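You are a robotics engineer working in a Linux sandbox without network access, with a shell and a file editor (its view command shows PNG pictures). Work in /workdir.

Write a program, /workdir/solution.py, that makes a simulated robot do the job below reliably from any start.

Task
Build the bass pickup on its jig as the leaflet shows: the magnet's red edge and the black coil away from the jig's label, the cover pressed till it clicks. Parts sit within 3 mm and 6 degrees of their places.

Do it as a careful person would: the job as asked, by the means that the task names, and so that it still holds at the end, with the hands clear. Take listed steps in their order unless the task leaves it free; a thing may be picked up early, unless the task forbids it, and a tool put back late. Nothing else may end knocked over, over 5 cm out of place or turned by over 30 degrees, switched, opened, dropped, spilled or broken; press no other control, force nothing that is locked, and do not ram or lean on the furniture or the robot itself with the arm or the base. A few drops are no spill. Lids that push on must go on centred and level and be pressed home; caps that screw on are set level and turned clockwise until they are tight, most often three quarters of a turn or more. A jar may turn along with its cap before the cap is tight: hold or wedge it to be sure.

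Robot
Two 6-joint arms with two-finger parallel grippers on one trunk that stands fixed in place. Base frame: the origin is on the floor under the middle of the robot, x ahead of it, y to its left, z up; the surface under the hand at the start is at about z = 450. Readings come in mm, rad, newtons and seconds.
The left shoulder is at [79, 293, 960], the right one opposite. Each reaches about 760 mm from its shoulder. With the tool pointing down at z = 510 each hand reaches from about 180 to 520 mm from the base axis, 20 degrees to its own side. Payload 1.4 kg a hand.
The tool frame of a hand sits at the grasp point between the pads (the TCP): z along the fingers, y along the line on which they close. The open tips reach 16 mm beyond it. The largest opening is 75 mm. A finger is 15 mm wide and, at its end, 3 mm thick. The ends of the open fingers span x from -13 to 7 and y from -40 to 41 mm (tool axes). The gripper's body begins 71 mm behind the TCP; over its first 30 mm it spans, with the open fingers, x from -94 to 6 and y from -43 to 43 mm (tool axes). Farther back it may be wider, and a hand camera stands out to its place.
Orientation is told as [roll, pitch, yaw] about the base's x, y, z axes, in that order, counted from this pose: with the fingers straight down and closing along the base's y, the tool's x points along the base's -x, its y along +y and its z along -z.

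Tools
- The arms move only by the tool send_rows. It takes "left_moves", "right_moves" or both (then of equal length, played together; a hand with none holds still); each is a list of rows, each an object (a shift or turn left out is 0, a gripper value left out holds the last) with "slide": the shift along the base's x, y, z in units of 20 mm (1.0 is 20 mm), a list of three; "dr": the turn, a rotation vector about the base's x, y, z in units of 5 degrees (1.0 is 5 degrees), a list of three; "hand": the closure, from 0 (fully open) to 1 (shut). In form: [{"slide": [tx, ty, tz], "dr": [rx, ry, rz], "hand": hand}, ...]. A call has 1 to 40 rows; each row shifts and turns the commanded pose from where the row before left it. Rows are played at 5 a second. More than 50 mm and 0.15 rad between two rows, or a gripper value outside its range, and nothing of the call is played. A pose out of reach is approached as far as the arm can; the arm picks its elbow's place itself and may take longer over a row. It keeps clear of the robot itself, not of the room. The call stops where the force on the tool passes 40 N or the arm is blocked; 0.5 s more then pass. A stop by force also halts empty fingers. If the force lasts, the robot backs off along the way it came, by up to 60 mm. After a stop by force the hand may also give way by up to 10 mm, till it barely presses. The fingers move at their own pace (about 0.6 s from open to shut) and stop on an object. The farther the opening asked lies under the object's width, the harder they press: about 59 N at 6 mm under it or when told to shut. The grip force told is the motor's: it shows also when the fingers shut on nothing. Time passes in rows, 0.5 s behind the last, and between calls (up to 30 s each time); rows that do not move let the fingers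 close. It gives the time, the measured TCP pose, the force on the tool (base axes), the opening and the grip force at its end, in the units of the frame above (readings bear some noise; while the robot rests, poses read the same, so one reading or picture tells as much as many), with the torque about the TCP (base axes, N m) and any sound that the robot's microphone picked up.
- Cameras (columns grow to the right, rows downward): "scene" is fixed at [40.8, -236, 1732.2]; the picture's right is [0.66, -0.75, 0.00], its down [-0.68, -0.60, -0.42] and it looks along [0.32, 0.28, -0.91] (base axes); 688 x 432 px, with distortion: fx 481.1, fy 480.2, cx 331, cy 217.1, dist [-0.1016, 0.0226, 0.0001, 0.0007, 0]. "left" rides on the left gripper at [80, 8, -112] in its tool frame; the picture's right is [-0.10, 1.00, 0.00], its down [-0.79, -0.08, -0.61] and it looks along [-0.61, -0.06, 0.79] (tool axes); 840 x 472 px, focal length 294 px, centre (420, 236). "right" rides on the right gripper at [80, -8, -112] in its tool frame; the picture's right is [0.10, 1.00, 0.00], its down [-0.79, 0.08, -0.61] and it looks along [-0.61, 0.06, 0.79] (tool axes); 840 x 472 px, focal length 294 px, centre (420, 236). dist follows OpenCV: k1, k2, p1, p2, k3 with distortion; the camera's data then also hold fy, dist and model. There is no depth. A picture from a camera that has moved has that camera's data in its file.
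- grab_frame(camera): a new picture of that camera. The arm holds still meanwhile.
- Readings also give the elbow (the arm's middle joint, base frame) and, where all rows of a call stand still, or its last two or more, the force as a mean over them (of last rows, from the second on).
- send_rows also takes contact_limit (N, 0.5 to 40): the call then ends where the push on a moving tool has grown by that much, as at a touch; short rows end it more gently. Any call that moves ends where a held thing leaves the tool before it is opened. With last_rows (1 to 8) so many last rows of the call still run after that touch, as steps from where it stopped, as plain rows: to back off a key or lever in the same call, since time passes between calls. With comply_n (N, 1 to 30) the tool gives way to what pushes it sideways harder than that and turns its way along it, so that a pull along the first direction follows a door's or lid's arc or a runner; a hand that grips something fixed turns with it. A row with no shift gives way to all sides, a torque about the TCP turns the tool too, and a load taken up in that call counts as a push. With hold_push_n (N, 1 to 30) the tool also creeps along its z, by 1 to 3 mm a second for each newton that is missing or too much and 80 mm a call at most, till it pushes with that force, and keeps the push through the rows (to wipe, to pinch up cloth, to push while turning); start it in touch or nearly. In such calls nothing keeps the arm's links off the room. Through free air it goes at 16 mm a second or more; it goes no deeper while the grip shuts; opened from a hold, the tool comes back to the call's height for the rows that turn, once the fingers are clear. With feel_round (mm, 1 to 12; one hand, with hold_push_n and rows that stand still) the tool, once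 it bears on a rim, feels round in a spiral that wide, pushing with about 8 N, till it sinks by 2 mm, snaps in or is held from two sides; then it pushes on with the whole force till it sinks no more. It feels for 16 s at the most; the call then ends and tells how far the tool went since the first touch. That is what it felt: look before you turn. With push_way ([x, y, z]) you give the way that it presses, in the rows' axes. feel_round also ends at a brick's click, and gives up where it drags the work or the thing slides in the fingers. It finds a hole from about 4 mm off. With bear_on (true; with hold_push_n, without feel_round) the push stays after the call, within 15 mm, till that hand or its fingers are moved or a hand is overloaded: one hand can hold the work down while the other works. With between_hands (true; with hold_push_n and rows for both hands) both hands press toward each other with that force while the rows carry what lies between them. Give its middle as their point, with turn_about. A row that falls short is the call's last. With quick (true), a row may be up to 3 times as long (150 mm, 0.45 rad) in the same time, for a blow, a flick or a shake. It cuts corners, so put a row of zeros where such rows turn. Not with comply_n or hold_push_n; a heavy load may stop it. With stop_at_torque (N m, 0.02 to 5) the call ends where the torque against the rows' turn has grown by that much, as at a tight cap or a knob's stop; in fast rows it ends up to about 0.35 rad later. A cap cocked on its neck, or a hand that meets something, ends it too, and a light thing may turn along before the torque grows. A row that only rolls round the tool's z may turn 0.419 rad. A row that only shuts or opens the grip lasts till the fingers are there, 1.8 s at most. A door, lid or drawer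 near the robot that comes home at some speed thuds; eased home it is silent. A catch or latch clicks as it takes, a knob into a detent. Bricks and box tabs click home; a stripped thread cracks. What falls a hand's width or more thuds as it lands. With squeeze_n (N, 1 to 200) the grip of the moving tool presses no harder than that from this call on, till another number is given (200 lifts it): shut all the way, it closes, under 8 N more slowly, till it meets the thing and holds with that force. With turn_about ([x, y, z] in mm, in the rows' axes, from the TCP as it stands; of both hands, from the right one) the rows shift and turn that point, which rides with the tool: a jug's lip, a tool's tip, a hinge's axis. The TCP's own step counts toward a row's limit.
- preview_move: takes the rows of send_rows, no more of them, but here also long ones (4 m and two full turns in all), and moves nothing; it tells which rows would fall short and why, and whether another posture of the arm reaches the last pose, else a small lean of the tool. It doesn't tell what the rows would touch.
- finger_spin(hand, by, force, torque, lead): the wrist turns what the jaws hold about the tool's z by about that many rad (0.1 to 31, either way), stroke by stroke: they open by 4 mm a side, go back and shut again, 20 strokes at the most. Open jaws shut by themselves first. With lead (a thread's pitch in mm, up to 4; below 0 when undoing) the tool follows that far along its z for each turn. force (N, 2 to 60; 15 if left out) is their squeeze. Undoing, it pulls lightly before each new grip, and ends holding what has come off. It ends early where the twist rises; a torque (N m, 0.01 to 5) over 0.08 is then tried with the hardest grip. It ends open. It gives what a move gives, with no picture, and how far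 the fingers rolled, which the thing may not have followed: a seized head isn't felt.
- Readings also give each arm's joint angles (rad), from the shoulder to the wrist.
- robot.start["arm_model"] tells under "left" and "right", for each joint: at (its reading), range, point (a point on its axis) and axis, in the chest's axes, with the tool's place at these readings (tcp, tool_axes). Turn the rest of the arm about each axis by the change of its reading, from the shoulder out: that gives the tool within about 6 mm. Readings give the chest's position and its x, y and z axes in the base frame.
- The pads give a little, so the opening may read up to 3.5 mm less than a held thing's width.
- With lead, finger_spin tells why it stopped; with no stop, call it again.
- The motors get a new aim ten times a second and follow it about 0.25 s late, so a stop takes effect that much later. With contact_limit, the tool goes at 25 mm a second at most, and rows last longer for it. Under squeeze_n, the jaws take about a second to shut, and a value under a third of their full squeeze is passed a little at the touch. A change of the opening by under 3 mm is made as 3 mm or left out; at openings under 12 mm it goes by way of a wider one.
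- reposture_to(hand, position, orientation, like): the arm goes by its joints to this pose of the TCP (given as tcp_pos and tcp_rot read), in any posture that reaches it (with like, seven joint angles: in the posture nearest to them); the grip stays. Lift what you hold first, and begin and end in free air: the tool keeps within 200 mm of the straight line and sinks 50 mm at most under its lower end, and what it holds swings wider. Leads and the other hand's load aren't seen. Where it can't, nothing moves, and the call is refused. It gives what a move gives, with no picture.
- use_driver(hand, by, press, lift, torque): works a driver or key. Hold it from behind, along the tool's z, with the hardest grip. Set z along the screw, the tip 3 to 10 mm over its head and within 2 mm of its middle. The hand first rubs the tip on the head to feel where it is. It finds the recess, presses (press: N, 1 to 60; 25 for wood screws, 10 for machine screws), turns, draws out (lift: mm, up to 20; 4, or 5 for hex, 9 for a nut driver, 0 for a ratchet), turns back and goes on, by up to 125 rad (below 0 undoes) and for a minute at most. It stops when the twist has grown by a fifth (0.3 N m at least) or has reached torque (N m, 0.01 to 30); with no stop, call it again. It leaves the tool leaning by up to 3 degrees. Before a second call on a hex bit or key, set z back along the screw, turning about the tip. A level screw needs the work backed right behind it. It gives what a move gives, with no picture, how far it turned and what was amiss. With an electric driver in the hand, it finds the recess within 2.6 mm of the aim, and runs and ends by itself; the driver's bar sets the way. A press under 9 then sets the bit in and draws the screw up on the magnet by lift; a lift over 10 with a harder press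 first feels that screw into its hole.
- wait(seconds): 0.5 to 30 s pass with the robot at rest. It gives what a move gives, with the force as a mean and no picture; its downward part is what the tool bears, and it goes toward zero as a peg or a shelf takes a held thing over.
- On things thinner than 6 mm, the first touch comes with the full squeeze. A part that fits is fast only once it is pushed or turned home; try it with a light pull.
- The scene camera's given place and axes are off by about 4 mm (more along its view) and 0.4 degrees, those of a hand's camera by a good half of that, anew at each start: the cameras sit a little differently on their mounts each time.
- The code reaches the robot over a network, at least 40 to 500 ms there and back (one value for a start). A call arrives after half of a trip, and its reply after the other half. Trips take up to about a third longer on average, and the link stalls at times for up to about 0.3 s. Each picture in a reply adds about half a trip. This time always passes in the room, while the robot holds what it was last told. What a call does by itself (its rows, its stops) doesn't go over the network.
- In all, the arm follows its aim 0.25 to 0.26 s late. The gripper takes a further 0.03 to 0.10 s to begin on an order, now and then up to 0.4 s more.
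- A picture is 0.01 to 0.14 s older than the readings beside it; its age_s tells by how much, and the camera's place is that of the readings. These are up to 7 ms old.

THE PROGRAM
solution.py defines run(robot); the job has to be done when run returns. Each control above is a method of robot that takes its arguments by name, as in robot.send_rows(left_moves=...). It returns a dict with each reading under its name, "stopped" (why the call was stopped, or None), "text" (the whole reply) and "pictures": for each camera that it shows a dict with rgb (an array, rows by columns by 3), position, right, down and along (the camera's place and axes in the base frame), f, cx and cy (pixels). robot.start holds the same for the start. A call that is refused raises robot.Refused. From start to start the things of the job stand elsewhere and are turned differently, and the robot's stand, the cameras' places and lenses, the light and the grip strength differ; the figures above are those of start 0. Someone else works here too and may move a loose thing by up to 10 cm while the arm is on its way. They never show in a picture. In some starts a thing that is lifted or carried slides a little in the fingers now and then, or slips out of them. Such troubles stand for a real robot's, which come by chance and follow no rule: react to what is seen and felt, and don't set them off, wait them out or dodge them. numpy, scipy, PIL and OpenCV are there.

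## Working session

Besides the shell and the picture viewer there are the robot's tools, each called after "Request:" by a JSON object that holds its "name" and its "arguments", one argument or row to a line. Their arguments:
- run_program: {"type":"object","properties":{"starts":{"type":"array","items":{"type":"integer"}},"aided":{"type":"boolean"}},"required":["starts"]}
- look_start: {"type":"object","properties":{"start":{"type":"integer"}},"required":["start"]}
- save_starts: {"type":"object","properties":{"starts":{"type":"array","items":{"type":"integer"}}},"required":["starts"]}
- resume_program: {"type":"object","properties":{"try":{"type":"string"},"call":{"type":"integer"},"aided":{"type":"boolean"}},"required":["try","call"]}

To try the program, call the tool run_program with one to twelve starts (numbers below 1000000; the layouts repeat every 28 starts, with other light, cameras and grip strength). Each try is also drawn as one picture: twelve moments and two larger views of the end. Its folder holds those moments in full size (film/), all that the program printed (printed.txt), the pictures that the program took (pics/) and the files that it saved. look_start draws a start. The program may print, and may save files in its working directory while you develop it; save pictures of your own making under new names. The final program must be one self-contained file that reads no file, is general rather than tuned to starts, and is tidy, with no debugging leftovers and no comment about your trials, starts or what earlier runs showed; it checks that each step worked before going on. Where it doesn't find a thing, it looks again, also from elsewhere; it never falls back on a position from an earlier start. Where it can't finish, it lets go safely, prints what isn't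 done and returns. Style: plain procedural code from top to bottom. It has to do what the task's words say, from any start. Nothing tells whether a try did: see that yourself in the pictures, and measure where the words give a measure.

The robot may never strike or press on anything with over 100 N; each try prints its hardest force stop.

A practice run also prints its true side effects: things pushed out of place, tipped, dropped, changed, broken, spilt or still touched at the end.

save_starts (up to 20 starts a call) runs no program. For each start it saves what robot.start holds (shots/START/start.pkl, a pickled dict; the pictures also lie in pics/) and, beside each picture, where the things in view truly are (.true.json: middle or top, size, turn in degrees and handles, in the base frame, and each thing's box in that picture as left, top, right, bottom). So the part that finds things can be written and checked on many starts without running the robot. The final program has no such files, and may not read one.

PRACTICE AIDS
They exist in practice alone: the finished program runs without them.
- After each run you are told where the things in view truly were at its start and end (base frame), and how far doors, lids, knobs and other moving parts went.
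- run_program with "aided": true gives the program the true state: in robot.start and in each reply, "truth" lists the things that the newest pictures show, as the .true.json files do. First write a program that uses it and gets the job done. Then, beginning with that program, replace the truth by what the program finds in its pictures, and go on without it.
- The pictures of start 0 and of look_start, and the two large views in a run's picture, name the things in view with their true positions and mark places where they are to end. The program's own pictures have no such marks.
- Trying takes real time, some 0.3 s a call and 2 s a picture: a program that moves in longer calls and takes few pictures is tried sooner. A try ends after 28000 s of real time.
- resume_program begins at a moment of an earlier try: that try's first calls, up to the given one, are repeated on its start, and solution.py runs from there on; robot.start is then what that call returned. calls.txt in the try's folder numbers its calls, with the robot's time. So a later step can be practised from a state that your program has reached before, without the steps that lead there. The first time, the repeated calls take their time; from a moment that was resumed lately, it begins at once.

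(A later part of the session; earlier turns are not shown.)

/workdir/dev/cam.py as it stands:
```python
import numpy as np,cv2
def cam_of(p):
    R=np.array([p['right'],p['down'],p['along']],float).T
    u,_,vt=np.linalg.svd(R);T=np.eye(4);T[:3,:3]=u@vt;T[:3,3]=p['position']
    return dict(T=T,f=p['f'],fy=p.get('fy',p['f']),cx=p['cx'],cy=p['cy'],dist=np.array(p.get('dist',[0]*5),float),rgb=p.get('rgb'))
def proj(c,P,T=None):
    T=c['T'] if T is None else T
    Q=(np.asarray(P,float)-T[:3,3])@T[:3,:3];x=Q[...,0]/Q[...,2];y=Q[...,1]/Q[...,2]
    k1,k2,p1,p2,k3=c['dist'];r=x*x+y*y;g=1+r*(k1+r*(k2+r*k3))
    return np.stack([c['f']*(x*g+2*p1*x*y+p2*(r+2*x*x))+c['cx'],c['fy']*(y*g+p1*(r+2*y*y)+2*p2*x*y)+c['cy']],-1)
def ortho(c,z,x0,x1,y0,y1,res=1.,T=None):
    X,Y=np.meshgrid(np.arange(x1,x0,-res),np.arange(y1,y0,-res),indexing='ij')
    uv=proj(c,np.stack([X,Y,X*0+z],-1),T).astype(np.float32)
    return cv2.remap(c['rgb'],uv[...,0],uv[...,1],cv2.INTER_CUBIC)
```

```bash
cd /workdir && cat src/a_head.py src/b_arm.py tmp/main.py
```

```text
"""Builds the bass pickup on its jig, guided by the two hand cameras.

Lengths are in mm, angles in rad, poses are 4x4 matrices in the base frame.
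A part's own frame lies in the middle of its underside, x along its length.
"""
import cv2
import numpy as np
from scipy.spatial.transform import Rotation

inv = np.linalg.inv
norm = np.linalg.norm
rad = np.radians
RNG = np.random.default_rng(0)
UP = np.array([0.0, 0.0, 1.0])
BENCH_Z = 740.0
SIDE = {"left": 1, "right": -1}

JOB = {}      # the robot, its last reply and the progress of the work
ARMS = {}     # per hand: command, readings and calibration
THINGS = {}   # per name: shape and pose of all that has been found


# ---------------------------------------------------------------- geometry

def shift(x=0.0, y=0.0, z=0.0):
    pose = np.eye(4)
    pose[:3, 3] = x, y, z
    return pose


def spin(axis, angle):
    """Rotation about the x (0), y (1) or z (2) axis; angle may be an array."""
    pose = np.tile(np.eye(4), np.shape(angle) + (1, 1))
    i, j = (axis + 1) % 3, (axis + 2) % 3
    pose[..., i, i] = pose[..., j, j] = np.cos(angle)
    pose[..., j, i] = np.sin(angle)
    pose[..., i, j] = -np.sin(angle)
    return pose


def twist_pose(twist):
    """Pose (or poses) from a shift and a rotation vector."""
    twist = np.asarray(twist, float)
    pose = np.tile(np.eye(4), twist.shape[:-1] + (1, 1))
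    pose[..., :3, :3] = Rotation.from_rotvec(twist[..., 3:]).as_matrix()
    pose[..., :3, 3] = twist[..., :3]
    return pose


def pose_twist(pose):
    return np.r_[pose[:3, 3], Rotation.from_matrix(pose[:3, :3]).as_rotvec()]


def carry(pose, points):
    return np.asarray(points, float) @ pose[:3, :3].T + pose[:3, 3]


def heading(pose):
    return np.arctan2(pose[1, 0], pose[0, 0])


def on_bench(x, y, yaw=0.0, height=0.0):
    return shift(x, y, BENCH_Z + height) @ spin(2, yaw)


def spread(mm, degrees):
    """Covariance of a pose from its standard deviations (one or three each)."""
    return np.diag(np.r_[np.ones(3) * mm, rad(np.ones(3) * degrees)] ** 2)


# ---------------------------------------------------------------- the arms

SHOULDER_OUT, UPPER_ARM, FOREARM, WRIST_LINK = 20.0, 264.0, (245.0, 60.0), 74.0
WRIST_TO_TCP = np.array([44.0, 0.0, 166.3])
JOINT_LOW = np.array([-2.58, -1.535, 0.035, -1.535, 0.035, -2.059])
JOINT_HIGH = np.array([2.58, 2.059, 3.054, 1.535, 3.106, 2.059])
POINTING_DOWN = np.diag([-1.0, 1.0, -1.0, 1.0])
FULL_OPENING = 75.0

FRICTION = rad([0.4, 1.6, 0.9, 1.25, 1.05, 0.85])    # how far a moving joint trails its command
DROOP = rad([0.0, 0.25, 0.1, 0.0, 0.0, 0.0])         # middle of that band
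BACKLASH = rad([0.065, 0.0, 0.0, 0.0, 0.065, 0.03])  # reading minus link, by the side that is driven
FLEX = np.array([0.12, 0.04, 0.04, 0.04, 0.05, 0.05])
GRAVITY_SIDE = np.array([0.35, 0.0, 0.0, 0.0, 0.35, 0.35])


def arm_chain(hand, q):
    """Tool pose at joint angles q, with a point on each joint's axis and the axis."""
    side = SIDE[hand]
    links = ((ARMS[hand]["root"], 2, q[0]),
             (shift(SHOULDER_OUT), 1, q[1]),
             (shift(z=UPPER_ARM), 1, q[2] - np.pi / 2),
             (shift(FOREARM[0], 0, FOREARM[1]), 1, q[3]),
             (shift(WRIST_LINK), 2, side * (q[4] - np.pi / 2)),
             (np.eye(4), 0, q[5]))
    pose, points, axes = np.eye(4), [], []
    for link, axis, angle in links:
        pose = pose @ link @ spin(axis, angle)
        points.append(pose[:3, 3])
        axes.append(pose[:3, axis])
    axes[4] = axes[4] * side
    return pose @ spin(1, np.pi / 2) @ shift(*WRIST_TO_TCP), np.array(points), np.array(axes)


def tool_at(hand, q):
    return arm_chain(hand, q)[0]


def joints_for(hand, pose):
    """Joint angles for one tool pose or a stack of them; NaN where out of reach."""
    turn = pose[..., :3, :3]
    wrist = pose[..., :3, 3] - turn @ WRIST_TO_TCP - ARMS[hand]["root"][:3, 3]
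    swing = np.arctan2(wrist[..., 1], wrist[..., 0])
    local = spin(2, -swing)[..., :3, :3] @ turn
    sideways = np.arcsin(np.clip(local[..., 1, 2], -1, 1))
    pitch = np.arctan2(-local[..., 2, 2], local[..., 0, 2])
    rest = (spin(2, -sideways) @ spin(1, -pitch))[..., :3, :3] @ local
    roll = np.arctan2(rest[..., 2, 1], rest[..., 1, 1])
    out = np.hypot(wrist[..., 0], wrist[..., 1]) - SHOULDER_OUT - WRIST_LINK * np.cos(pitch)
    up = wrist[..., 2] + WRIST_LINK * np.sin(pitch)
    span = np.hypot(out, up)
    cosine = (UPPER_ARM ** 2 + span ** 2 - norm(FOREARM) ** 2) / (2 * UPPER_ARM * span)
    shoulder = np.arctan2(out, up) - np.arccos(np.where(abs(cosine) <= 1, cosine, np.nan))
    forearm = np.arctan2(FOREARM[1], FOREARM[0]) - np.arctan2(
        up - UPPER_ARM * np.cos(shoulder), out - UPPER_ARM * np.sin(shoulder))
    return np.stack([swing, shoulder, forearm - shoulder + np.pi / 2, pitch - forearm,
                     np.pi / 2 + SIDE[hand] * sideways, roll], -1)


def joint_room(q):
    """Angle left to the nearest joint limit or to the stretched elbow; -1 out of reach."""
    room = np.minimum(q - JOINT_LOW, JOINT_HIGH - q).min(-1)
    return np.nan_to_num(np.minimum(room, (q[..., 2] - 0.45) / 2), nan=-1.0)


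def gravity_load(hand, q):
    """Weight moment on each joint, in N m."""
    pose, points, axes = arm_chain(hand, q)
    masses = ((1, 1.4, (points[1] + points[2]) / 2), (2, 1.0, (points[2] + points[3]) / 2),
              (3, 0.45, points[4]), (5, 0.8, carry(pose, [-35, 0, -100])))
    load = np.zeros(6)
    for joint, mass, centre in masses:
        moment = np.cross(centre - points[:joint + 1], -0.00981 * mass * UP)
        load[:joint + 1] += (moment * axes[:joint + 1]).sum(1)
    return load


def joint_error(hand, q):
    """True joint angles less those that are read, as far as calibrated."""
    errors = ARMS[hand]["errors"]
    return errors[:6] + errors[6:12] * gravity_load(hand, q)


def read_pose(reply, hand):
    pose = shift(*reply[hand + "_tcp_pos"])
    pose[:3, :3] = Rotation.from_euler("xyz", reply[hand + "_tcp_rot"]).as_matrix()
    return pose @ POINTING_DOWN


def take_readings(reply):
    """Stores each arm's joint angles, freed of the give between motor and link."""
    JOB["reply"] = reply
    for hand, arm in ARMS.items():
        q = joints_for(hand, read_pose(reply, hand))
        lead = arm["command"] - q
        arm["q"] = q - BACKLASH * np.tanh(lead / (0.1 * FRICTION)) - FLEX * lead
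        arm["opening"] = reply[hand + "_opening"]


def true_joints(hand):
    return ARMS[hand]["q"] + joint_error(hand, ARMS[hand]["q"])


def tool_pose(hand):
    return tool_at(hand, true_joints(hand))


def set_up(robot):
    JOB.clear()
    THINGS.clear()
    JOB.update(robot=robot, sightings=[], views=[], sounds="")
    start = robot.start
    for hand in SIDE:
        points = np.array(start["arm_model"][hand]["point"]) + start["chest position"]
        ARMS[hand] = {"root": shift(points[0, 0], points[0, 1], points[1, 2]), "errors": np.zeros(18),
                      "friction": FRICTION.copy(), "pulse": np.array([1.9, 1.6, 1.6, 1.35, 1.5, 1.4])}
        ARMS[hand]["command"] = joints_for(hand, read_pose(start, hand))
        ARMS[hand]["mount"] = inv(read_pose(start, hand)) @ camera_pose(start["pictures"][hand])
    take_readings(start)


# ---------------------------------------------------------------- motion

def row_between(first, second):
    turn = Rotation.from_matrix(second[:3, :3] @ first[:3, :3].T).as_rotvec(degrees=True)
    return {"slide": ((second[:3, 3] - first[:3, 3]) / 20).tolist(), "dr": (turn / 5).tolist()}


def row_size(row):
    """A row's length as a share of the longest that is played."""
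    return max(norm(row["slide"]) * 20 / 49, rad(norm(row["dr"]) * 5) / 0.147)


def play(hand, commands, opening=None, **options):
    """Sends a list of joint commands, one row each or as many as it takes."""
    arm = ARMS[hand]
    steps, last = [], arm["command"]
    for command in commands:
        command = np.clip(command, JOINT_LOW + 0.01, JOINT_HIGH - 0.01)
        command[2] = max(command[2], 0.36)
        count = 1 + int(1.1 * row_size(row_between(tool_at(hand, last), tool_at(hand, command))))
        steps += list(np.linspace(last, command, count + 1)[1:])
        last = command
    for first in range(0, len(steps), 40):
        chunk = steps[first:first + 40]
        poses = [tool_at(hand, q) for q in [arm["command"]] + chunk]
        rows = [row_between(a, b) for a, b in zip(poses, poses[1:])]
        if opening is not None:
            rows[0]["hand"] = float(np.clip(1 - opening / FULL_OPENING, 0, 1))
        reply = JOB["robot"].send_rows(**{hand + "_moves": rows}, **options)
        arm["command"] = chunk[-1]
        take_readings(reply)


def resting_command(hand, q):
    """The command under which the joints stay at q without creeping."""
    return q - DROOP + GRAVITY_SIDE * ARMS[hand]["friction"]


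def follow(hand, path, opening=None, relax=True):
    """Moves along true joint angles, leading each joint by its friction."""
    arm = ARMS[hand]
    path = np.array([arm["q"]] + [q - joint_error(hand, q) for q in path])
    leads = np.clip(np.diff(path, axis=0) * len(path) / rad(0.3), -1, 1) * arm["friction"]
    commands = [path[0] - DROOP + 0.9 * leads[0]] + list(path[1:] - DROOP + leads)
    if relax:
        commands += [commands[-1]] * 2 + [resting_command(hand, path[-1])]
    play(hand, commands, opening)


def swing_to(hand, pose, opening=None):
    """Moves through free air, evenly in the joints."""
    here, there = true_joints(hand), joints_for(hand, pose)
    count = 1 + int(max(1.4 * row_size(row_between(tool_at(hand, here), pose)), abs(there - here).max() / 0.12))
    follow(hand, np.linspace(here, there, count + 1)[1:], opening)


def hand_pose(x, y, z, yaw, lean):
    """Tool pose whose camera looks toward yaw, the hand leaning back by lean."""
    return shift(x, y, z) @ spin(2, yaw) @ spin(1, -lean) @ POINTING_DOWN


def camera_pose(picture):
    axes = np.array([picture["right"], picture["down"], picture["along"]]).T
    pose = shift(*picture["position"])
    pose[:3, :3] = Rotation.from_matrix(axes).as_matrix()
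    return pose


import pickle
SURVEY = ((260, 270, 880, 0, -8), (260, 80, 880, 0, -8), (380, 90, 880, 0, -3), (380, 290, 880, 0, -5),
          (500, 290, 870, 0, 0), (530, 110, 870, -10, 15), (560, 230, 860, -90, 5), (420, 130, 910, -90, 0),
          (290, 130, 880, -80, 10), (430, 150, 870, 55, 0))
def run(robot):
    set_up(robot); out=[]
    def grab(hand,tag):
        r=robot.grab_frame(camera=hand);p=dict(r['pictures'][hand]);p['rgb']=cv2.imencode('.png',p['rgb'])[1]
        out.append(dict(hand=hand,tag=tag,pic=p,q=ARMS[hand]['q'],cmd=ARMS[hand]['command'],opening=ARMS[hand]['opening'],reply={k:v for k,v in JOB['reply'].items() if k not in('pictures','truth')},truth=r.get('truth')))
    for h in SIDE: swing_to(h,hand_pose(260,SIDE[h]*420,970,0,0))
    for h,s in SIDE.items():
        for k,(x,y,z,yaw,lean) in enumerate(SURVEY):
            T=hand_pose(x,s*y,z,rad(s*yaw),rad(lean))
            if joint_room(joints_for(h,T))<.03: print('noreach',k);continue
            swing_to(h,T,75 if k==0 else 0)
            q=joints_for(h,T)
            if abs(ARMS[h]['q']-q).max()>.02: print(h,k,np.degrees(ARMS[h]['q']-q).round(1),[l for l in JOB['reply']['text'].split('\n') if not l.startswith(('left_','right_','chest','time'))])
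            grab(h,k)
        for k,(x,y,z,yaw,lean) in enumerate(((430,60,850,-90,10),(420,30,840,-80,30),(420,40,850,-20,20),(400,40,880,40,15))):
            T=hand_pose(x,s*y,z,rad(s*yaw),rad(lean))
            if joint_room(joints_for(h,T))<.03: print('noreach j',k);continue
            swing_to(h,T,0);grab(h,10+k)
        swing_to(h,hand_pose(260,s*420,970,0,0))
    pickle.dump((out,{k:v for k,v in robot.start.items() if k not in('pictures','truth')},{h:{k:v for k,v in robot.start['pictures'][h].items() if k!='rgb'} for h in SIDE}),open('survey.pkl','wb'))
```

```bash
cd /workdir && rm -f tmp/fit_*.pkl && cat dev/vis0.py dev/meas.py tmp/t3.py tmp/t2.py; df -h /workdir | tail -1
```

```text
from meas import *
RNG=np.random.default_rng(0)
def edge_maps(c,s):
    M=c.setdefault('maps',{})
    if 0 not in M:
        a=cv2.GaussianBlur(np.log(c['rgb'].astype(np.float32)+25),(0,0),.8)
        gx=cv2.Sobel(a,-1,1,0,scale=.125);gy=cv2.Sobel(a,-1,0,1,scale=.125)
        xx,yy,xy=(gx*gx).sum(2),(gy*gy).sum(2),(gx*gy).sum(2)
        m=np.hypot(xx-yy,2*xy)**.5;th=.5*np.arctan2(2*xy,xx-yy)
        v,u=np.indices(m.shape,dtype=np.float32);cs,sn=np.cos(th),np.sin(th)
        k=(m>=cv2.remap(m,u+cs,v+sn,1))&(m>=cv2.remap(m,u-cs,v-sn,1))&(c['mask']==0)
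        st=k*m*m/(m*m+.025**2)
        M[0]=np.stack([st*np.clip(1.3-abs((th/np.pi*8-b+4)%8-4),0,.8)/.8 for b in range(8)],-1).astype(np.float32)
    if s not in M: M[s]=np.minimum(cv2.GaussianBlur(M[0],(0,0),s)*(2.5*s),1)
    return M[s]
def jac(c,To,E):
    R=To[:3,:3];Q=(E[:,:3]-To[:3,3])@R;uv,n=p2(c,To,E)
    g=(np.c_[n,-(n*Q[:,:2]).sum(1)/Q[:,2]]*(c['f']/Q[:,2:]))@R.T
    return uv,n,np.c_[g,np.cross(E[:,:3],g)]
def coarse(c,model,d,sig,levels=(6,3,1.5),N=3000):
    To=c['To'];E,B=model(d,To[:3,3]);E=E[~hidden(E[:,:3],To[:3,3],B)];E=E[::len(E)//160+1]
    uv,n,J=jac(c,To,E);X=RNG.normal(size=(N,6))*sig;H,W=c['mask'].shape
    for s in np.repeat(levels,3):
        R=To[:3,:3].T@Rot.from_rotvec(X[:,3:]).as_matrix();t=(X[:,:3]-To[:3,3])@To[:3,:3]
        Q=E[:,:3]@R.transpose(0,2,1)+t[:,None];D=E[:,3:]@R.transpose(0,2,1)
        x,y=Q[...,0]/Q[...,2],Q[...,1]/Q[...,2]
        b=np.round(np.arctan2(D[...,0]-x*D[...,2],y*D[...,2]-D[...,1])/np.pi*8).astype(int)%8
        u=np.clip(x*c['f']+c['cx']+.5,0,W-1).astype(int);v=np.clip(y*c['f']+c['cy']+.5,0,H-1).astype(int)
        sc=edge_maps(c,s)[v,u,b].mean(1)-.002*((X/sig)**2).sum(1)
        top=X[np.argsort(-sc)[:50]]
        L=np.linalg.cholesky(inv(J.T@J/len(J)/s**2*4+np.diag(6/np.array(sig)**2)))
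        X=np.vstack([top,np.repeat(top,16,0)+RNG.normal(size=(800,6))@L.T])
    c['To']=inv(exp6(top[0]))@To
    return sc.max()
# dev only: parametric multi-view edge fit
import sys;sys.path.insert(0,'/workdir/dev')
from kin import *
from cam import *
import pickle
from scipy.optimize import least_squares
np.set_printoptions(precision=2,suppress=True,linewidth=170)
def exp6(v): return pose(v[:3],Rot.from_rotvec(v[3:]).as_matrix())
def log6(T): return np.r_[T[:3,3],Rot.from_matrix(T[:3,:3]).as_rotvec()]
inv=np.linalg.inv
def seg(a,b,n):
    a,b=np.array(a,float),np.array(b,float);t=(np.arange(n)+1)/(n+1)
    return np.hstack([a+t[:,None]*(b-a),np.tile((b-a)/np.linalg.norm(b-a),(n,1))])
def rect(cx,cy,hx,hy,z,nx=20,ny=12):
    c=[(cx-hx,cy-hy,z),(cx+hx,cy-hy,z),(cx+hx,cy+hy,z),(cx-hx,cy+hy,z)]
    return np.vstack([seg(c[i],c[(i+1)%4],(nx,ny)[i%2]) for i in range(4)])
def posts(cx,cy,hx,hy,z0,z1,n=4): return np.vstack([seg((cx+a*hx,cy+b*hy,z0),(cx+a*hx,cy+b*hy,z1),n) for a in(-1,1) for b in (-1,1)])
def circ(x,y,z,r,n=16,a0=0,a1=2*np.pi):
    a=a0+(np.arange(n)+.5)/n*(a1-a0);return np.c_[x+r*np.cos(a),y+r*np.sin(a),a*0+z,-np.sin(a),np.cos(a),a*0]
def sil(x,y,z0,z1,r,eye,n=5):
    d=eye[:2]-[x,y];a=np.arctan2(d[1],d[0]);b=np.arccos(min(1,r/np.linalg.norm(d)))
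    return np.vstack([seg((x+r*np.cos(k),y+r*np.sin(k),z0),(x+r*np.cos(k),y+r*np.sin(k),z1),n) for k in (a+b,a-b)])
def hidden(P,eye,boxes):
    d=eye-P;d=d/np.linalg.norm(d,axis=1)[:,None];h=np.zeros(len(P),bool)
    for cx,cy,hx,hy,z0,z1 in boxes:
        lo=np.array([cx-hx,cy-hy,z0])+.03;hi=np.array([cx+hx,cy+hy,z1])-.03
        a=(lo-P)/d;b=(hi-P)/d;t0=np.minimum(a,b).max(1);t1=np.maximum(a,b).min(1)
        h|=(t1>np.maximum(t0,0))
    return h
FM={'left':[[(342,195),(352,215),(352,375),(430,375),(430,330),(500,330),(497,190),(505,180),(535,215),(590,275),(675,340),(600,472),(270,472),(205,340),(280,270)]]}
FM['right']=[[(840-x,y) for x,y in FM['left'][0]]]
def fmask(h):
    m=np.zeros((472,840),np.uint8);cv2.fillPoly(m,[np.array(p) for p in FM[h]],1);return cv2.dilate(m,np.ones((21,21)))
def p2(c,T,E):
    uv=proj(c,E[:,:3],T);t=proj(c,E[:,:3]+.1*E[:,3:6],T)-uv;t/=np.linalg.norm(t,axis=1)[:,None]+1e-12
    return uv,np.c_[-t[:,1],t[:,0]]
def search(img,uv,n,R):
    s=np.arange(-R-1,R+1.01,.25);t=np.c_[n[:,1],-n[:,0]];v=0
    for k in(-.8,0,.8):
        q=(uv[:,None]+s[None,:,None]*n[:,None]+k*t[:,None]).astype(np.float32)
        v=v+cv2.remap(img,q[...,0],q[...,1],cv2.INTER_CUBIC).reshape(len(uv),len(s),-1)/3
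    g=np.linalg.norm(v[:,6:]-v[:,:-6],axis=2);s=s[3:-3]
    pk=np.zeros_like(g);pk[:,1:-1]=np.where((g[:,1:-1]>=g[:,2:])&(g[:,1:-1]>g[:,:-2]),g[:,1:-1],0)
    k=np.clip((pk*np.exp(-.5*(s/(.7*R))**2)).argmax(1),1,len(s)-2);i=np.arange(len(uv))
    a,b,c=g[i,k-1],g[i,k],g[i,k+1]
    return s[k]+.25*np.clip(.5*(a-c)/(a-2*b+c-1e-9),-1,1),pk[i,k]
def bundle(model,dims,free,cams,Rs,thr=8,chan=None,prior=None):
    # cams: dict with 'To' camera pose in object frame, 'mask'
    dims=dict(dims)
    for R in Rs:
        obs=[]
        for c in cams:
            E,B=model(dims,c['To'][:3,3]);uv,n=p2(c,c['To'],E)
            v=~hidden(E[:,:3],c['To'][:3,3],B)&(uv[:,0]>3)&(uv[:,0]<c['rgb'].shape[1]-4)&(uv[:,1]>3)&(uv[:,1]<c['rgb'].shape[0]-4)
            v[v]&=c['mask'][uv[v,1].astype(int),uv[v,0].astype(int)]==0
            img=c['rgb'].astype(np.float32) if chan is None else chan(c)
            o,g=search(img,uv,n,R);v&=g>thr
            obs.append((v,uv+o[:,None]*n,n,np.minimum(g/(4*thr),1)**.5));c['obs']=obs[-1]
        def f(x,only=None):
            d=dict(dims);d.update({k:dims[k]+x[i] for i,k in enumerate(free)});r=[]
            for j,(c,(v,q,n,w)) in enumerate(zip(cams,obs)):
                dx=x[len(free)+6*j:len(free)+6*j+6];T=exp6(dx)@c['To'];E=model(d,T[:3,3])[0]
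                r+=[(((proj(c,E[v,:3],T)-q[v])*n[v]).sum(1))*w[v],dx*[.02,.02,.02,2,2,2]]
            return np.concatenate(r+[x[:len(free)]*.05])
        sol=least_squares(f,np.zeros(len(free)+6*len(cams)),loss='cauchy',f_scale=max(.3,R/5),x_scale=[1]*len(free)+[1,1,1,.01,.01,.01]*len(cams),max_nfev=8)
        x=sol.x
        for i,k in enumerate(free): dims[k]+=x[i]
        for j,c in enumerate(cams): c['To']=exp6(x[len(free)+6*j:len(free)+6*j+6])@c['To']
    print('med res',np.median(abs(sol.fun)).round(3),{k:round(float(dims[k]),2) for k in free})
    return dims
def draw(model,dims,cams,out,sc=3,nc=2,size=(280,250)):
    ims=[]
    for c in cams:
        E,B=model(dims,c['To'][:3,3]);uv=proj(c,E[:,:3],c['To'])[~hidden(E[:,:3],c['To'][:3,3],B)]
        m=(uv.min(0)+uv.max(0))/2;o=np.clip(m-np.array(size)/2,0,np.array(c['rgb'].shape[1::-1])-size).astype(int)
        im=cv2.resize(c['rgb'][o[1]:o[1]+size[1],o[0]:o[0]+size[0],::-1],None,fx=sc,fy=sc,interpolation=cv2.INTER_CUBIC)
        for p in uv: cv2.circle(im,tuple((((p-o+.5)*sc-.5)*16).astype(int).tolist()),16,(255,0,255),-1,cv2.LINE_AA,4)
        ims.append(im)
    while len(ims)%nc: ims.append(ims[0]*0)
    cv2.imwrite(out,np.vstack([np.hstack(ims[i:i+nc]) for i in range(0,len(ims),nc)]))
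def load(run,tags,To):
    cams=[]
    for e in pickle.load(open(f'/workdir/runs/{run}/log.pkl','rb')):
        if e[0]=='pic' and e[2] in tags:
            c=cam_of(e[3]);c['cx']-=.5;c['cy']-=.5;c['h']=e[1];c['r']=e[4];c['tag']=e[2];c['truth']=e[5];c['mask']=fmask(e[1]);c['To']=inv(To)@c['T'];cams.append(c)
    return cams
def jig(d,eye):
    E=[rect(0,0,d['hx'],d['hy'],0,40,24),rect(0,0,d['hx'],d['hy'],-d['h'],40,24),posts(0,0,d['hx'],d['hy'],-d['h'],0)]
    if d.get('fine'):
        E+=[circ(a*d['sx'],b*d['sy'],d['sz'],d['sr'],10) for a in(-1,1) for b in(-1,1)]
        E+=[sil(a*d['px'],0,0,8,d['pr'],eye) for a in(-1,1)]
    return np.vstack(E),[(0,0,d['hx'],d['hy'],-d['h'],0)]
def blue(c):
    a=np.log(c['rgb'].astype(np.float32)+10);return np.clip((a[...,2]-a[...,0])*200,0,60)
import sys;sys.path.insert(0,'dev')
from vis0 import *
def rr(hx,hy,r,z,nx=24,ny=6):
    E=[seg((-hx+r,s*hy,z),(hx-r,s*hy,z),nx) for s in(-1,1)]+[seg((s*hx,-hy+r,z),(s*hx,hy-r,z),ny) for s in(-1,1)]
    E+=[circ(a*(hx-r),b*(hy-r),z,r,3,k*np.pi/2,(k+1)*np.pi/2) for k,(a,b) in enumerate(((1,1),(-1,1),(-1,-1),(1,-1)))]
    return np.vstack(E)
def coil(d,eye):
    E=[rr(d['hx'],d['hy'],d['r'],z) for z in(d['h'],d['h']-d['t'],d['t'],0)]+[circ(k*d['p'],0,d['h'],d['R']) for k in(-1.5,-.5,.5,1.5)]+[circ(k*d['px'],0,d['h'],d['pr'],10) for k in(-1,1)]
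    return np.vstack(E),[(0,0,d['hx']-a,d['hy']-b,z,z+d['t']) for a,b in((0,5),(5,0),(1.8,1.8)) for z in(0,d['h']-d['t'])]+[(0,0,d['hx']-4,d['hy']-1.5,0,d['h'])]
def plate(d,eye):
    t=d['t'];E=[rect(0,0,d['hx'],d['hy'],t,24,12),rect(0,0,d['hx'],d['hy'],0,24,12)];B=[(0,0,d['hx'],d['hy'],0,t)]
    for s in(-1,1):
        b=(s*(d['ex']+d['hx'])/2,0,(d['ex']-d['hx'])/2,d['ey']);E+=[rect(*b,d['et'],5,8),circ(s*d['px'],0,d['et'],d['pr'],12)];B+=[b+(0,d['et'])]
        b=(0,s*d['ry'],d['rx'],d['rw']);E+=[rect(*b,d['rh'],24,3),rect(*b,t,24,3),posts(*b,t,d['rh'],3)];B+=[b+(t,d['rh'])]
        E+=[sil(s*d['qx'],k*d['qy'],t+1,16,d['qr'],eye,6) for k in(-1,1)]
    return np.vstack(E),B
def ring(d,eye):
    E=[rr(d['hx'],d['hy'],d['r'],z,24,14) for z in(0,d['h'])]+[rect(0,0,d['ix'],d['iy'],z) for z in(0,d['h'])]+[posts(0,0,d['ix'],d['iy'],0,d['h'])]+[circ(s*d['px'],0,d['h'],d['pr'],12) for s in(-1,1)]
    return np.vstack(E),[(s*(d['hx']+d['ix'])/2,0,(d['hx']-d['ix'])/2,d['hy'],0,d['h']) for s in(-1,1)]+[(0,s*(d['hy']+d['iy'])/2,d['hx'],(d['hy']-d['iy'])/2,0,d['h']) for s in(-1,1)]
def cover(d,eye):
    E=[rr(d['hx'],d['hy'],d['r'],z,24,14) for z in(0,d['h'])]+[circ(k*d['p'],s*d['py'],d['h'],d['R']) for k in(-1.5,-.5,.5,1.5) for s in(-1,1)]
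    return np.vstack(E),[(0,0,d['hx'],d['hy'],0,d['h'])]
def magnet(d,eye):
    return np.vstack([rect(0,0,d['hx'],d['hy'],z,24,6) for z in(0,d['h'])]+[posts(0,0,d['hx'],d['hy'],0,d['h']),seg((-d['hx'],d['m'],d['h']),(d['hx'],d['m'],d['h']),24)]),[(0,0,d['hx'],d['hy'],0,d['h'])]
M={'cream':(coil,'006',(505,-129,14),dict(hx=45,hy=11.5,r=6,h=12,t=1.5,p=18,R=5.2,px=39,pr=2.3)),
'plate':(plate,'005',(325,243,46),dict(ex=64,hx=50,hy=28,t=2.5,et=2.5,ey=13,px=57.5,pr=2.5,ry=21,rx=45,rw=2.7,rh=10.5,qx=39,qy=12,qr=1.9)),
'ring':(ring,'006',(616,116,77),dict(hx=66,hy=37,r=3,h=11,ix=51,iy=29,px=57.5,pr=2.5)),
'cover':(cover,'006',(327,-43,121),dict(hx=50,hy=28,r=2,h=23,p=18,py=12,R=5.5)),
'magnet':(magnet,'006',(414,-133,-96),dict(hx=36,hy=6.5,h=8,m=1.5))}
if __name__=='__main__':
  show=[]
  for nm in sys.argv[1:]:
    f,run,(x,y,a),d=M[nm]
    cams=load(run+'_start2',(nm,),pose([x,y,740],rz(np.radians(a))))
    for c in cams: c['s']=coarse(c,f,d,np.array([12,12,8,.04,.04,.05]),N=6000)
    print(nm,[round(float(c['s']),2) for c in cams]);m=max(c['s'] for c in cams);cams=[c for c in cams if c['s']>.7*m]
    d=bundle(f,d,list(d)[1:],cams,[2.5,2,1.5,1.2,1.2])
    draw(f,d,cams[:2] if len(sys.argv)>2 else cams[:6],f'tmp/d_{nm}.png',3,2,(270,210))
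    pickle.dump((d,cams),open(f'tmp/fit_{nm}.pkl','wb'))
import sys;sys.path.insert(0,'dev')
from meas import *
cams=pickle.load(open('tmp/jc.pkl','rb'))
cmd={}
for run in('005_start2','006_start2'):
    last={}
    for e in pickle.load(open(f'runs/{run}/log.pkl','rb')):
        if e[0]=='move': last[e[1]]=e[2]
        elif e[2] in('jig','step'): cmd[len(cmd)]=last[e[1]]
def grav(h,q):
    T,pt,ax=fk(h,q,True)
    ms=[(1.4,(pt[1]+pt[2])/2,1),(1.,(pt[2]+pt[3])/2,2),(.45,pt[4],3),(.8,(T@[-35,0,-100,1])[:3],5)]
    return np.array([sum(np.cross(p-pt[j],[0,0,-9.81*m])@ax[j] for m,p,k in ms if k>=j)/1000 for j in range(6)])
for i,c in enumerate(cams):
    h=c['h'];c['q']=ik(h,read_pose(c['r'],h));c['mount']=inv(read_pose(c['r'],h))@c['T'];c['g']=grav(h,c['q']);c['play']=c['q']-cmd[i]
band=np.radians([.35,1.5,1.05,1.3,1,.9])
def run(use,show=False):
    def f(x,raw=False):
        J=pose([480+x[0],78+x[1],755],rz(np.pi/2+x[2]));r=[]
        for c in cams:
            p=x[3+(c['h']=='right')*36:][:36].reshape(6,6)*use[:,None]
            q=c['q']+p[0]+p[1]*c['g']/[1,6,4,1,.5,.2]+p[2]*np.tanh(c['g']/.05)+p[3]*c['play']/band+p[5]*(c['q']-[0,.9,1,1,1.57,0])
            T=fk(c['h'],q)@c['mount']@exp6(p[4]*[100,100,100,.2,.2,.2])
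            r.append(log6(c['To']@inv(T)@J)*[1,1,1,57.3,57.3,57.3])
        r=np.array(r)
        return r if raw else np.r_[(r*[1,1,1,4,4,4]).ravel(),x[3:]/.025]
    s=least_squares(f,np.zeros(75),loss='soft_l1');r=f(s.x,True)
    print(use,'rms',np.sqrt((r**2).mean(0)),'med',np.median(abs(r),0))
    if show:
        print(s.x[:3]);print(np.degrees(s.x[3:].reshape(12,6)))
        print(r[show])
    return r
for u in([1,0,0,0,1,0],[1,1,0,0,1,0],[1,1,1,0,1,0],[1,1,0,1,1,0],[1,1,1,0,1,1]): run(np.array(u))
run(np.array([1,1,1,1,1,1]),slice(0,34,2))
/dev/vda        252G  1.9G   80G   3% /
```

Request:
{"name": "run_program", "arguments": {
  "starts": [0],
  "aided": true
}}

```text
start 0: the program ran to its end; ended at 131 s after 60 calls; force stops 0; side effects: none; picture: runs/010_start0/film.png
truly, at the start (base frame, mm): base plate middle [266.0, 125.0, 755.0], turned 70.0 degrees; bar magnet middle [562.0, -219.0, 744.0], turned 142.0 degrees; black coil middle [372.0, -180.0, 746.0], turned 70.0 degrees; cream coil middle [327.0, -34.0, 746.0], turned -12.0 degrees; pole piece middle [282.0, -116.0, 752.0], turned -86.0 degrees; pole piece middle [457.0, -139.0, 752.0], turned 16.0 degrees; pole piece middle [350.0, 69.0, 752.0], turned -130.0 degrees; pole piece middle [545.0, 206.0, 752.0], turned -77.0 degrees; pole piece middle [538.0, -133.0, 752.0], turned -82.0 degrees; pole piece middle [568.0, 157.0, 752.0], turned 148.0 degrees; pole piece middle [369.0, 14.0, 752.0], turned 178.0 degrees; pole piece middle [476.0, 3.0, 752.0], turned -59.0 degrees; mounting ring middle [557.0, -12.0, 745.0], turned 68.0 degrees; pickup cover middle [265.0, -212.0, 751.0], turned -48.0 degrees; pointer knob middle [362.0, 327.0, 749.0], turned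 -70.0 degrees; pointer knob middle [428.0, 327.0, 749.0], turned -125.0 degrees
truly, at the end (base frame, mm): base plate middle [266.0, 125.0, 755.0], turned 70.0 degrees; bar magnet middle [562.0, -219.0, 744.0], turned 142.0 degrees; black coil middle [372.0, -180.0, 746.0], turned 70.0 degrees; cream coil middle [327.0, -34.0, 746.0], turned -12.0 degrees; pole piece middle [282.0, -116.0, 752.0], turned -86.0 degrees; pole piece middle [457.0, -139.0, 752.0], turned 16.0 degrees; pole piece middle [350.0, 69.0, 752.0], turned -130.0 degrees; pole piece middle [545.0, 206.0, 752.0], turned -77.0 degrees; pole piece middle [538.0, -133.0, 752.0], turned -82.0 degrees; pole piece middle [568.0, 157.0, 752.0], turned 148.0 degrees; pole piece middle [369.0, 14.0, 752.0], turned 178.0 degrees; pole piece middle [476.0, 3.0, 752.0], turned -59.0 degrees; mounting ring middle [557.0, -12.0, 745.0], turned 68.0 degrees; pickup cover middle [265.0, -212.0, 751.0], turned -48.0 degrees; pilot lens middle [273.0, 400.0, 750.0], turned -90.0 degrees; fuse cap middle [333.0, 400.0, 753.0], turned -90.0 degrees
left 5 [-0.3  0.6 -1.6  1.1 -0.3 -0.1] ["left joints allow a turn about the tool's z of: [2.269, -1.92]"]
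left 6 [-0.1  0.4 -1.1 -5.   0.1 -0.4] ["left joints allow a turn about the tool's z of: [0.524, -0.175]"]
right 7 [ 0.4  0.8 -1.5  0.5 -0.4 -0.3] ["right joints allow a turn about the tool's z of: [3.142, -0.873]"]
```

```bash
cd /workdir && ls runs/010_start0 runs/010_start0/pics | head -60; cat tmp/mont.py; cat runs/010_start0/calls.txt | head -70; python tmp/mont.py tmp/a.png 3 0.75 $(ls runs/010_start0/pics/*left.png | head -15)
```

```text
runs/010_start0:
calls.txt
film
film.png
pics
printed.txt
solution.py
survey.pkl

runs/010_start0/pics:
000_left.json
000_left.png
000_right.json
000_right.png
000_scene.json
000_scene.png
005_left.json
005_left.png
008_left.json
008_left.png
010_left.json
010_left.png
013_left.json
013_left.png
015_left.json
015_left.png
018_left.json
018_left.png
021_left.json
021_left.png
023_left.json
023_left.png
026_left.json
026_left.png
029_left.json
029_left.png
032_left.json
032_left.png
034_left.json
034_left.png
037_left.json
037_left.png
039_left.json
039_left.png
043_right.json
043_right.png
046_right.json
046_right.png
048_right.json
048_right.png
051_right.json
051_right.png
053_right.json
053_right.png
056_right.json
056_right.png
058_right.json
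058_right.png
061_right.json
061_right.png
import sys,cv2,numpy as np
out=sys.argv[1]; nc=int(sys.argv[2]); sc=float(sys.argv[3]); fs=sys.argv[4:]
ims=[]
for f in fs:
    im=cv2.imread(f); im=cv2.resize(im,(int(840*sc),int(472*sc)),interpolation=cv2.INTER_AREA if sc<1 else cv2.INTER_CUBIC)
    cv2.putText(im,f.split('/')[-1][:-4],(5,18),0,.6,(0,255,255),2); ims.append(im)
while len(ims)%nc: ims.append(ims[0]*0)
cv2.imwrite(out,np.vstack([np.hstack(ims[i:i+nc]) for i in range(0,len(ims),nc)]))
1 3.1 s send_rows
2 5.0 s send_rows
3 7.9 s send_rows
4 8.2 s grab_frame
5 11.3 s send_rows
6 11.6 s grab_frame
7 14.3 s send_rows
8 14.7 s grab_frame
9 17.7 s send_rows
10 18.1 s grab_frame
11 21.4 s send_rows
12 21.8 s grab_frame
13 24.9 s send_rows
14 25.3 s grab_frame
15 30.1 s send_rows
16 30.5 s grab_frame
17 33.8 s send_rows
18 34.1 s grab_frame
19 37.4 s send_rows
20 37.7 s grab_frame
21 44.2 s send_rows
22 44.5 s grab_frame
23 51.5 s send_rows
24 51.9 s grab_frame
25 54.5 s send_rows
26 55.0 s grab_frame
27 59.1 s send_rows
28 59.4 s grab_frame
29 63.3 s send_rows
30 63.6 s grab_frame
31 68.6 s send_rows
32 71.3 s send_rows
33 71.6 s grab_frame
34 74.7 s send_rows
35 75.0 s grab_frame
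36 77.7 s send_rows
37 78.0 s grab_frame
38 81.2 s send_rows
39 81.5 s grab_frame
40 84.6 s send_rows
41 85.0 s grab_frame
42 88.0 s send_rows
43 88.3 s grab_frame
44 93.0 s send_rows
45 93.3 s grab_frame
46 96.7 s send_rows
47 97.0 s grab_frame
48 100.3 s send_rows
49 100.7 s grab_frame
50 107.2 s send_rows
51 107.5 s grab_frame
52 114.4 s send_rows
53 114.8 s grab_frame
54 117.4 s send_rows
55 117.7 s grab_frame
56 121.8 s send_rows
57 122.1 s grab_frame
58 126.2 s send_rows
59 126.5 s grab_frame
60 131.3 s send_rows
```

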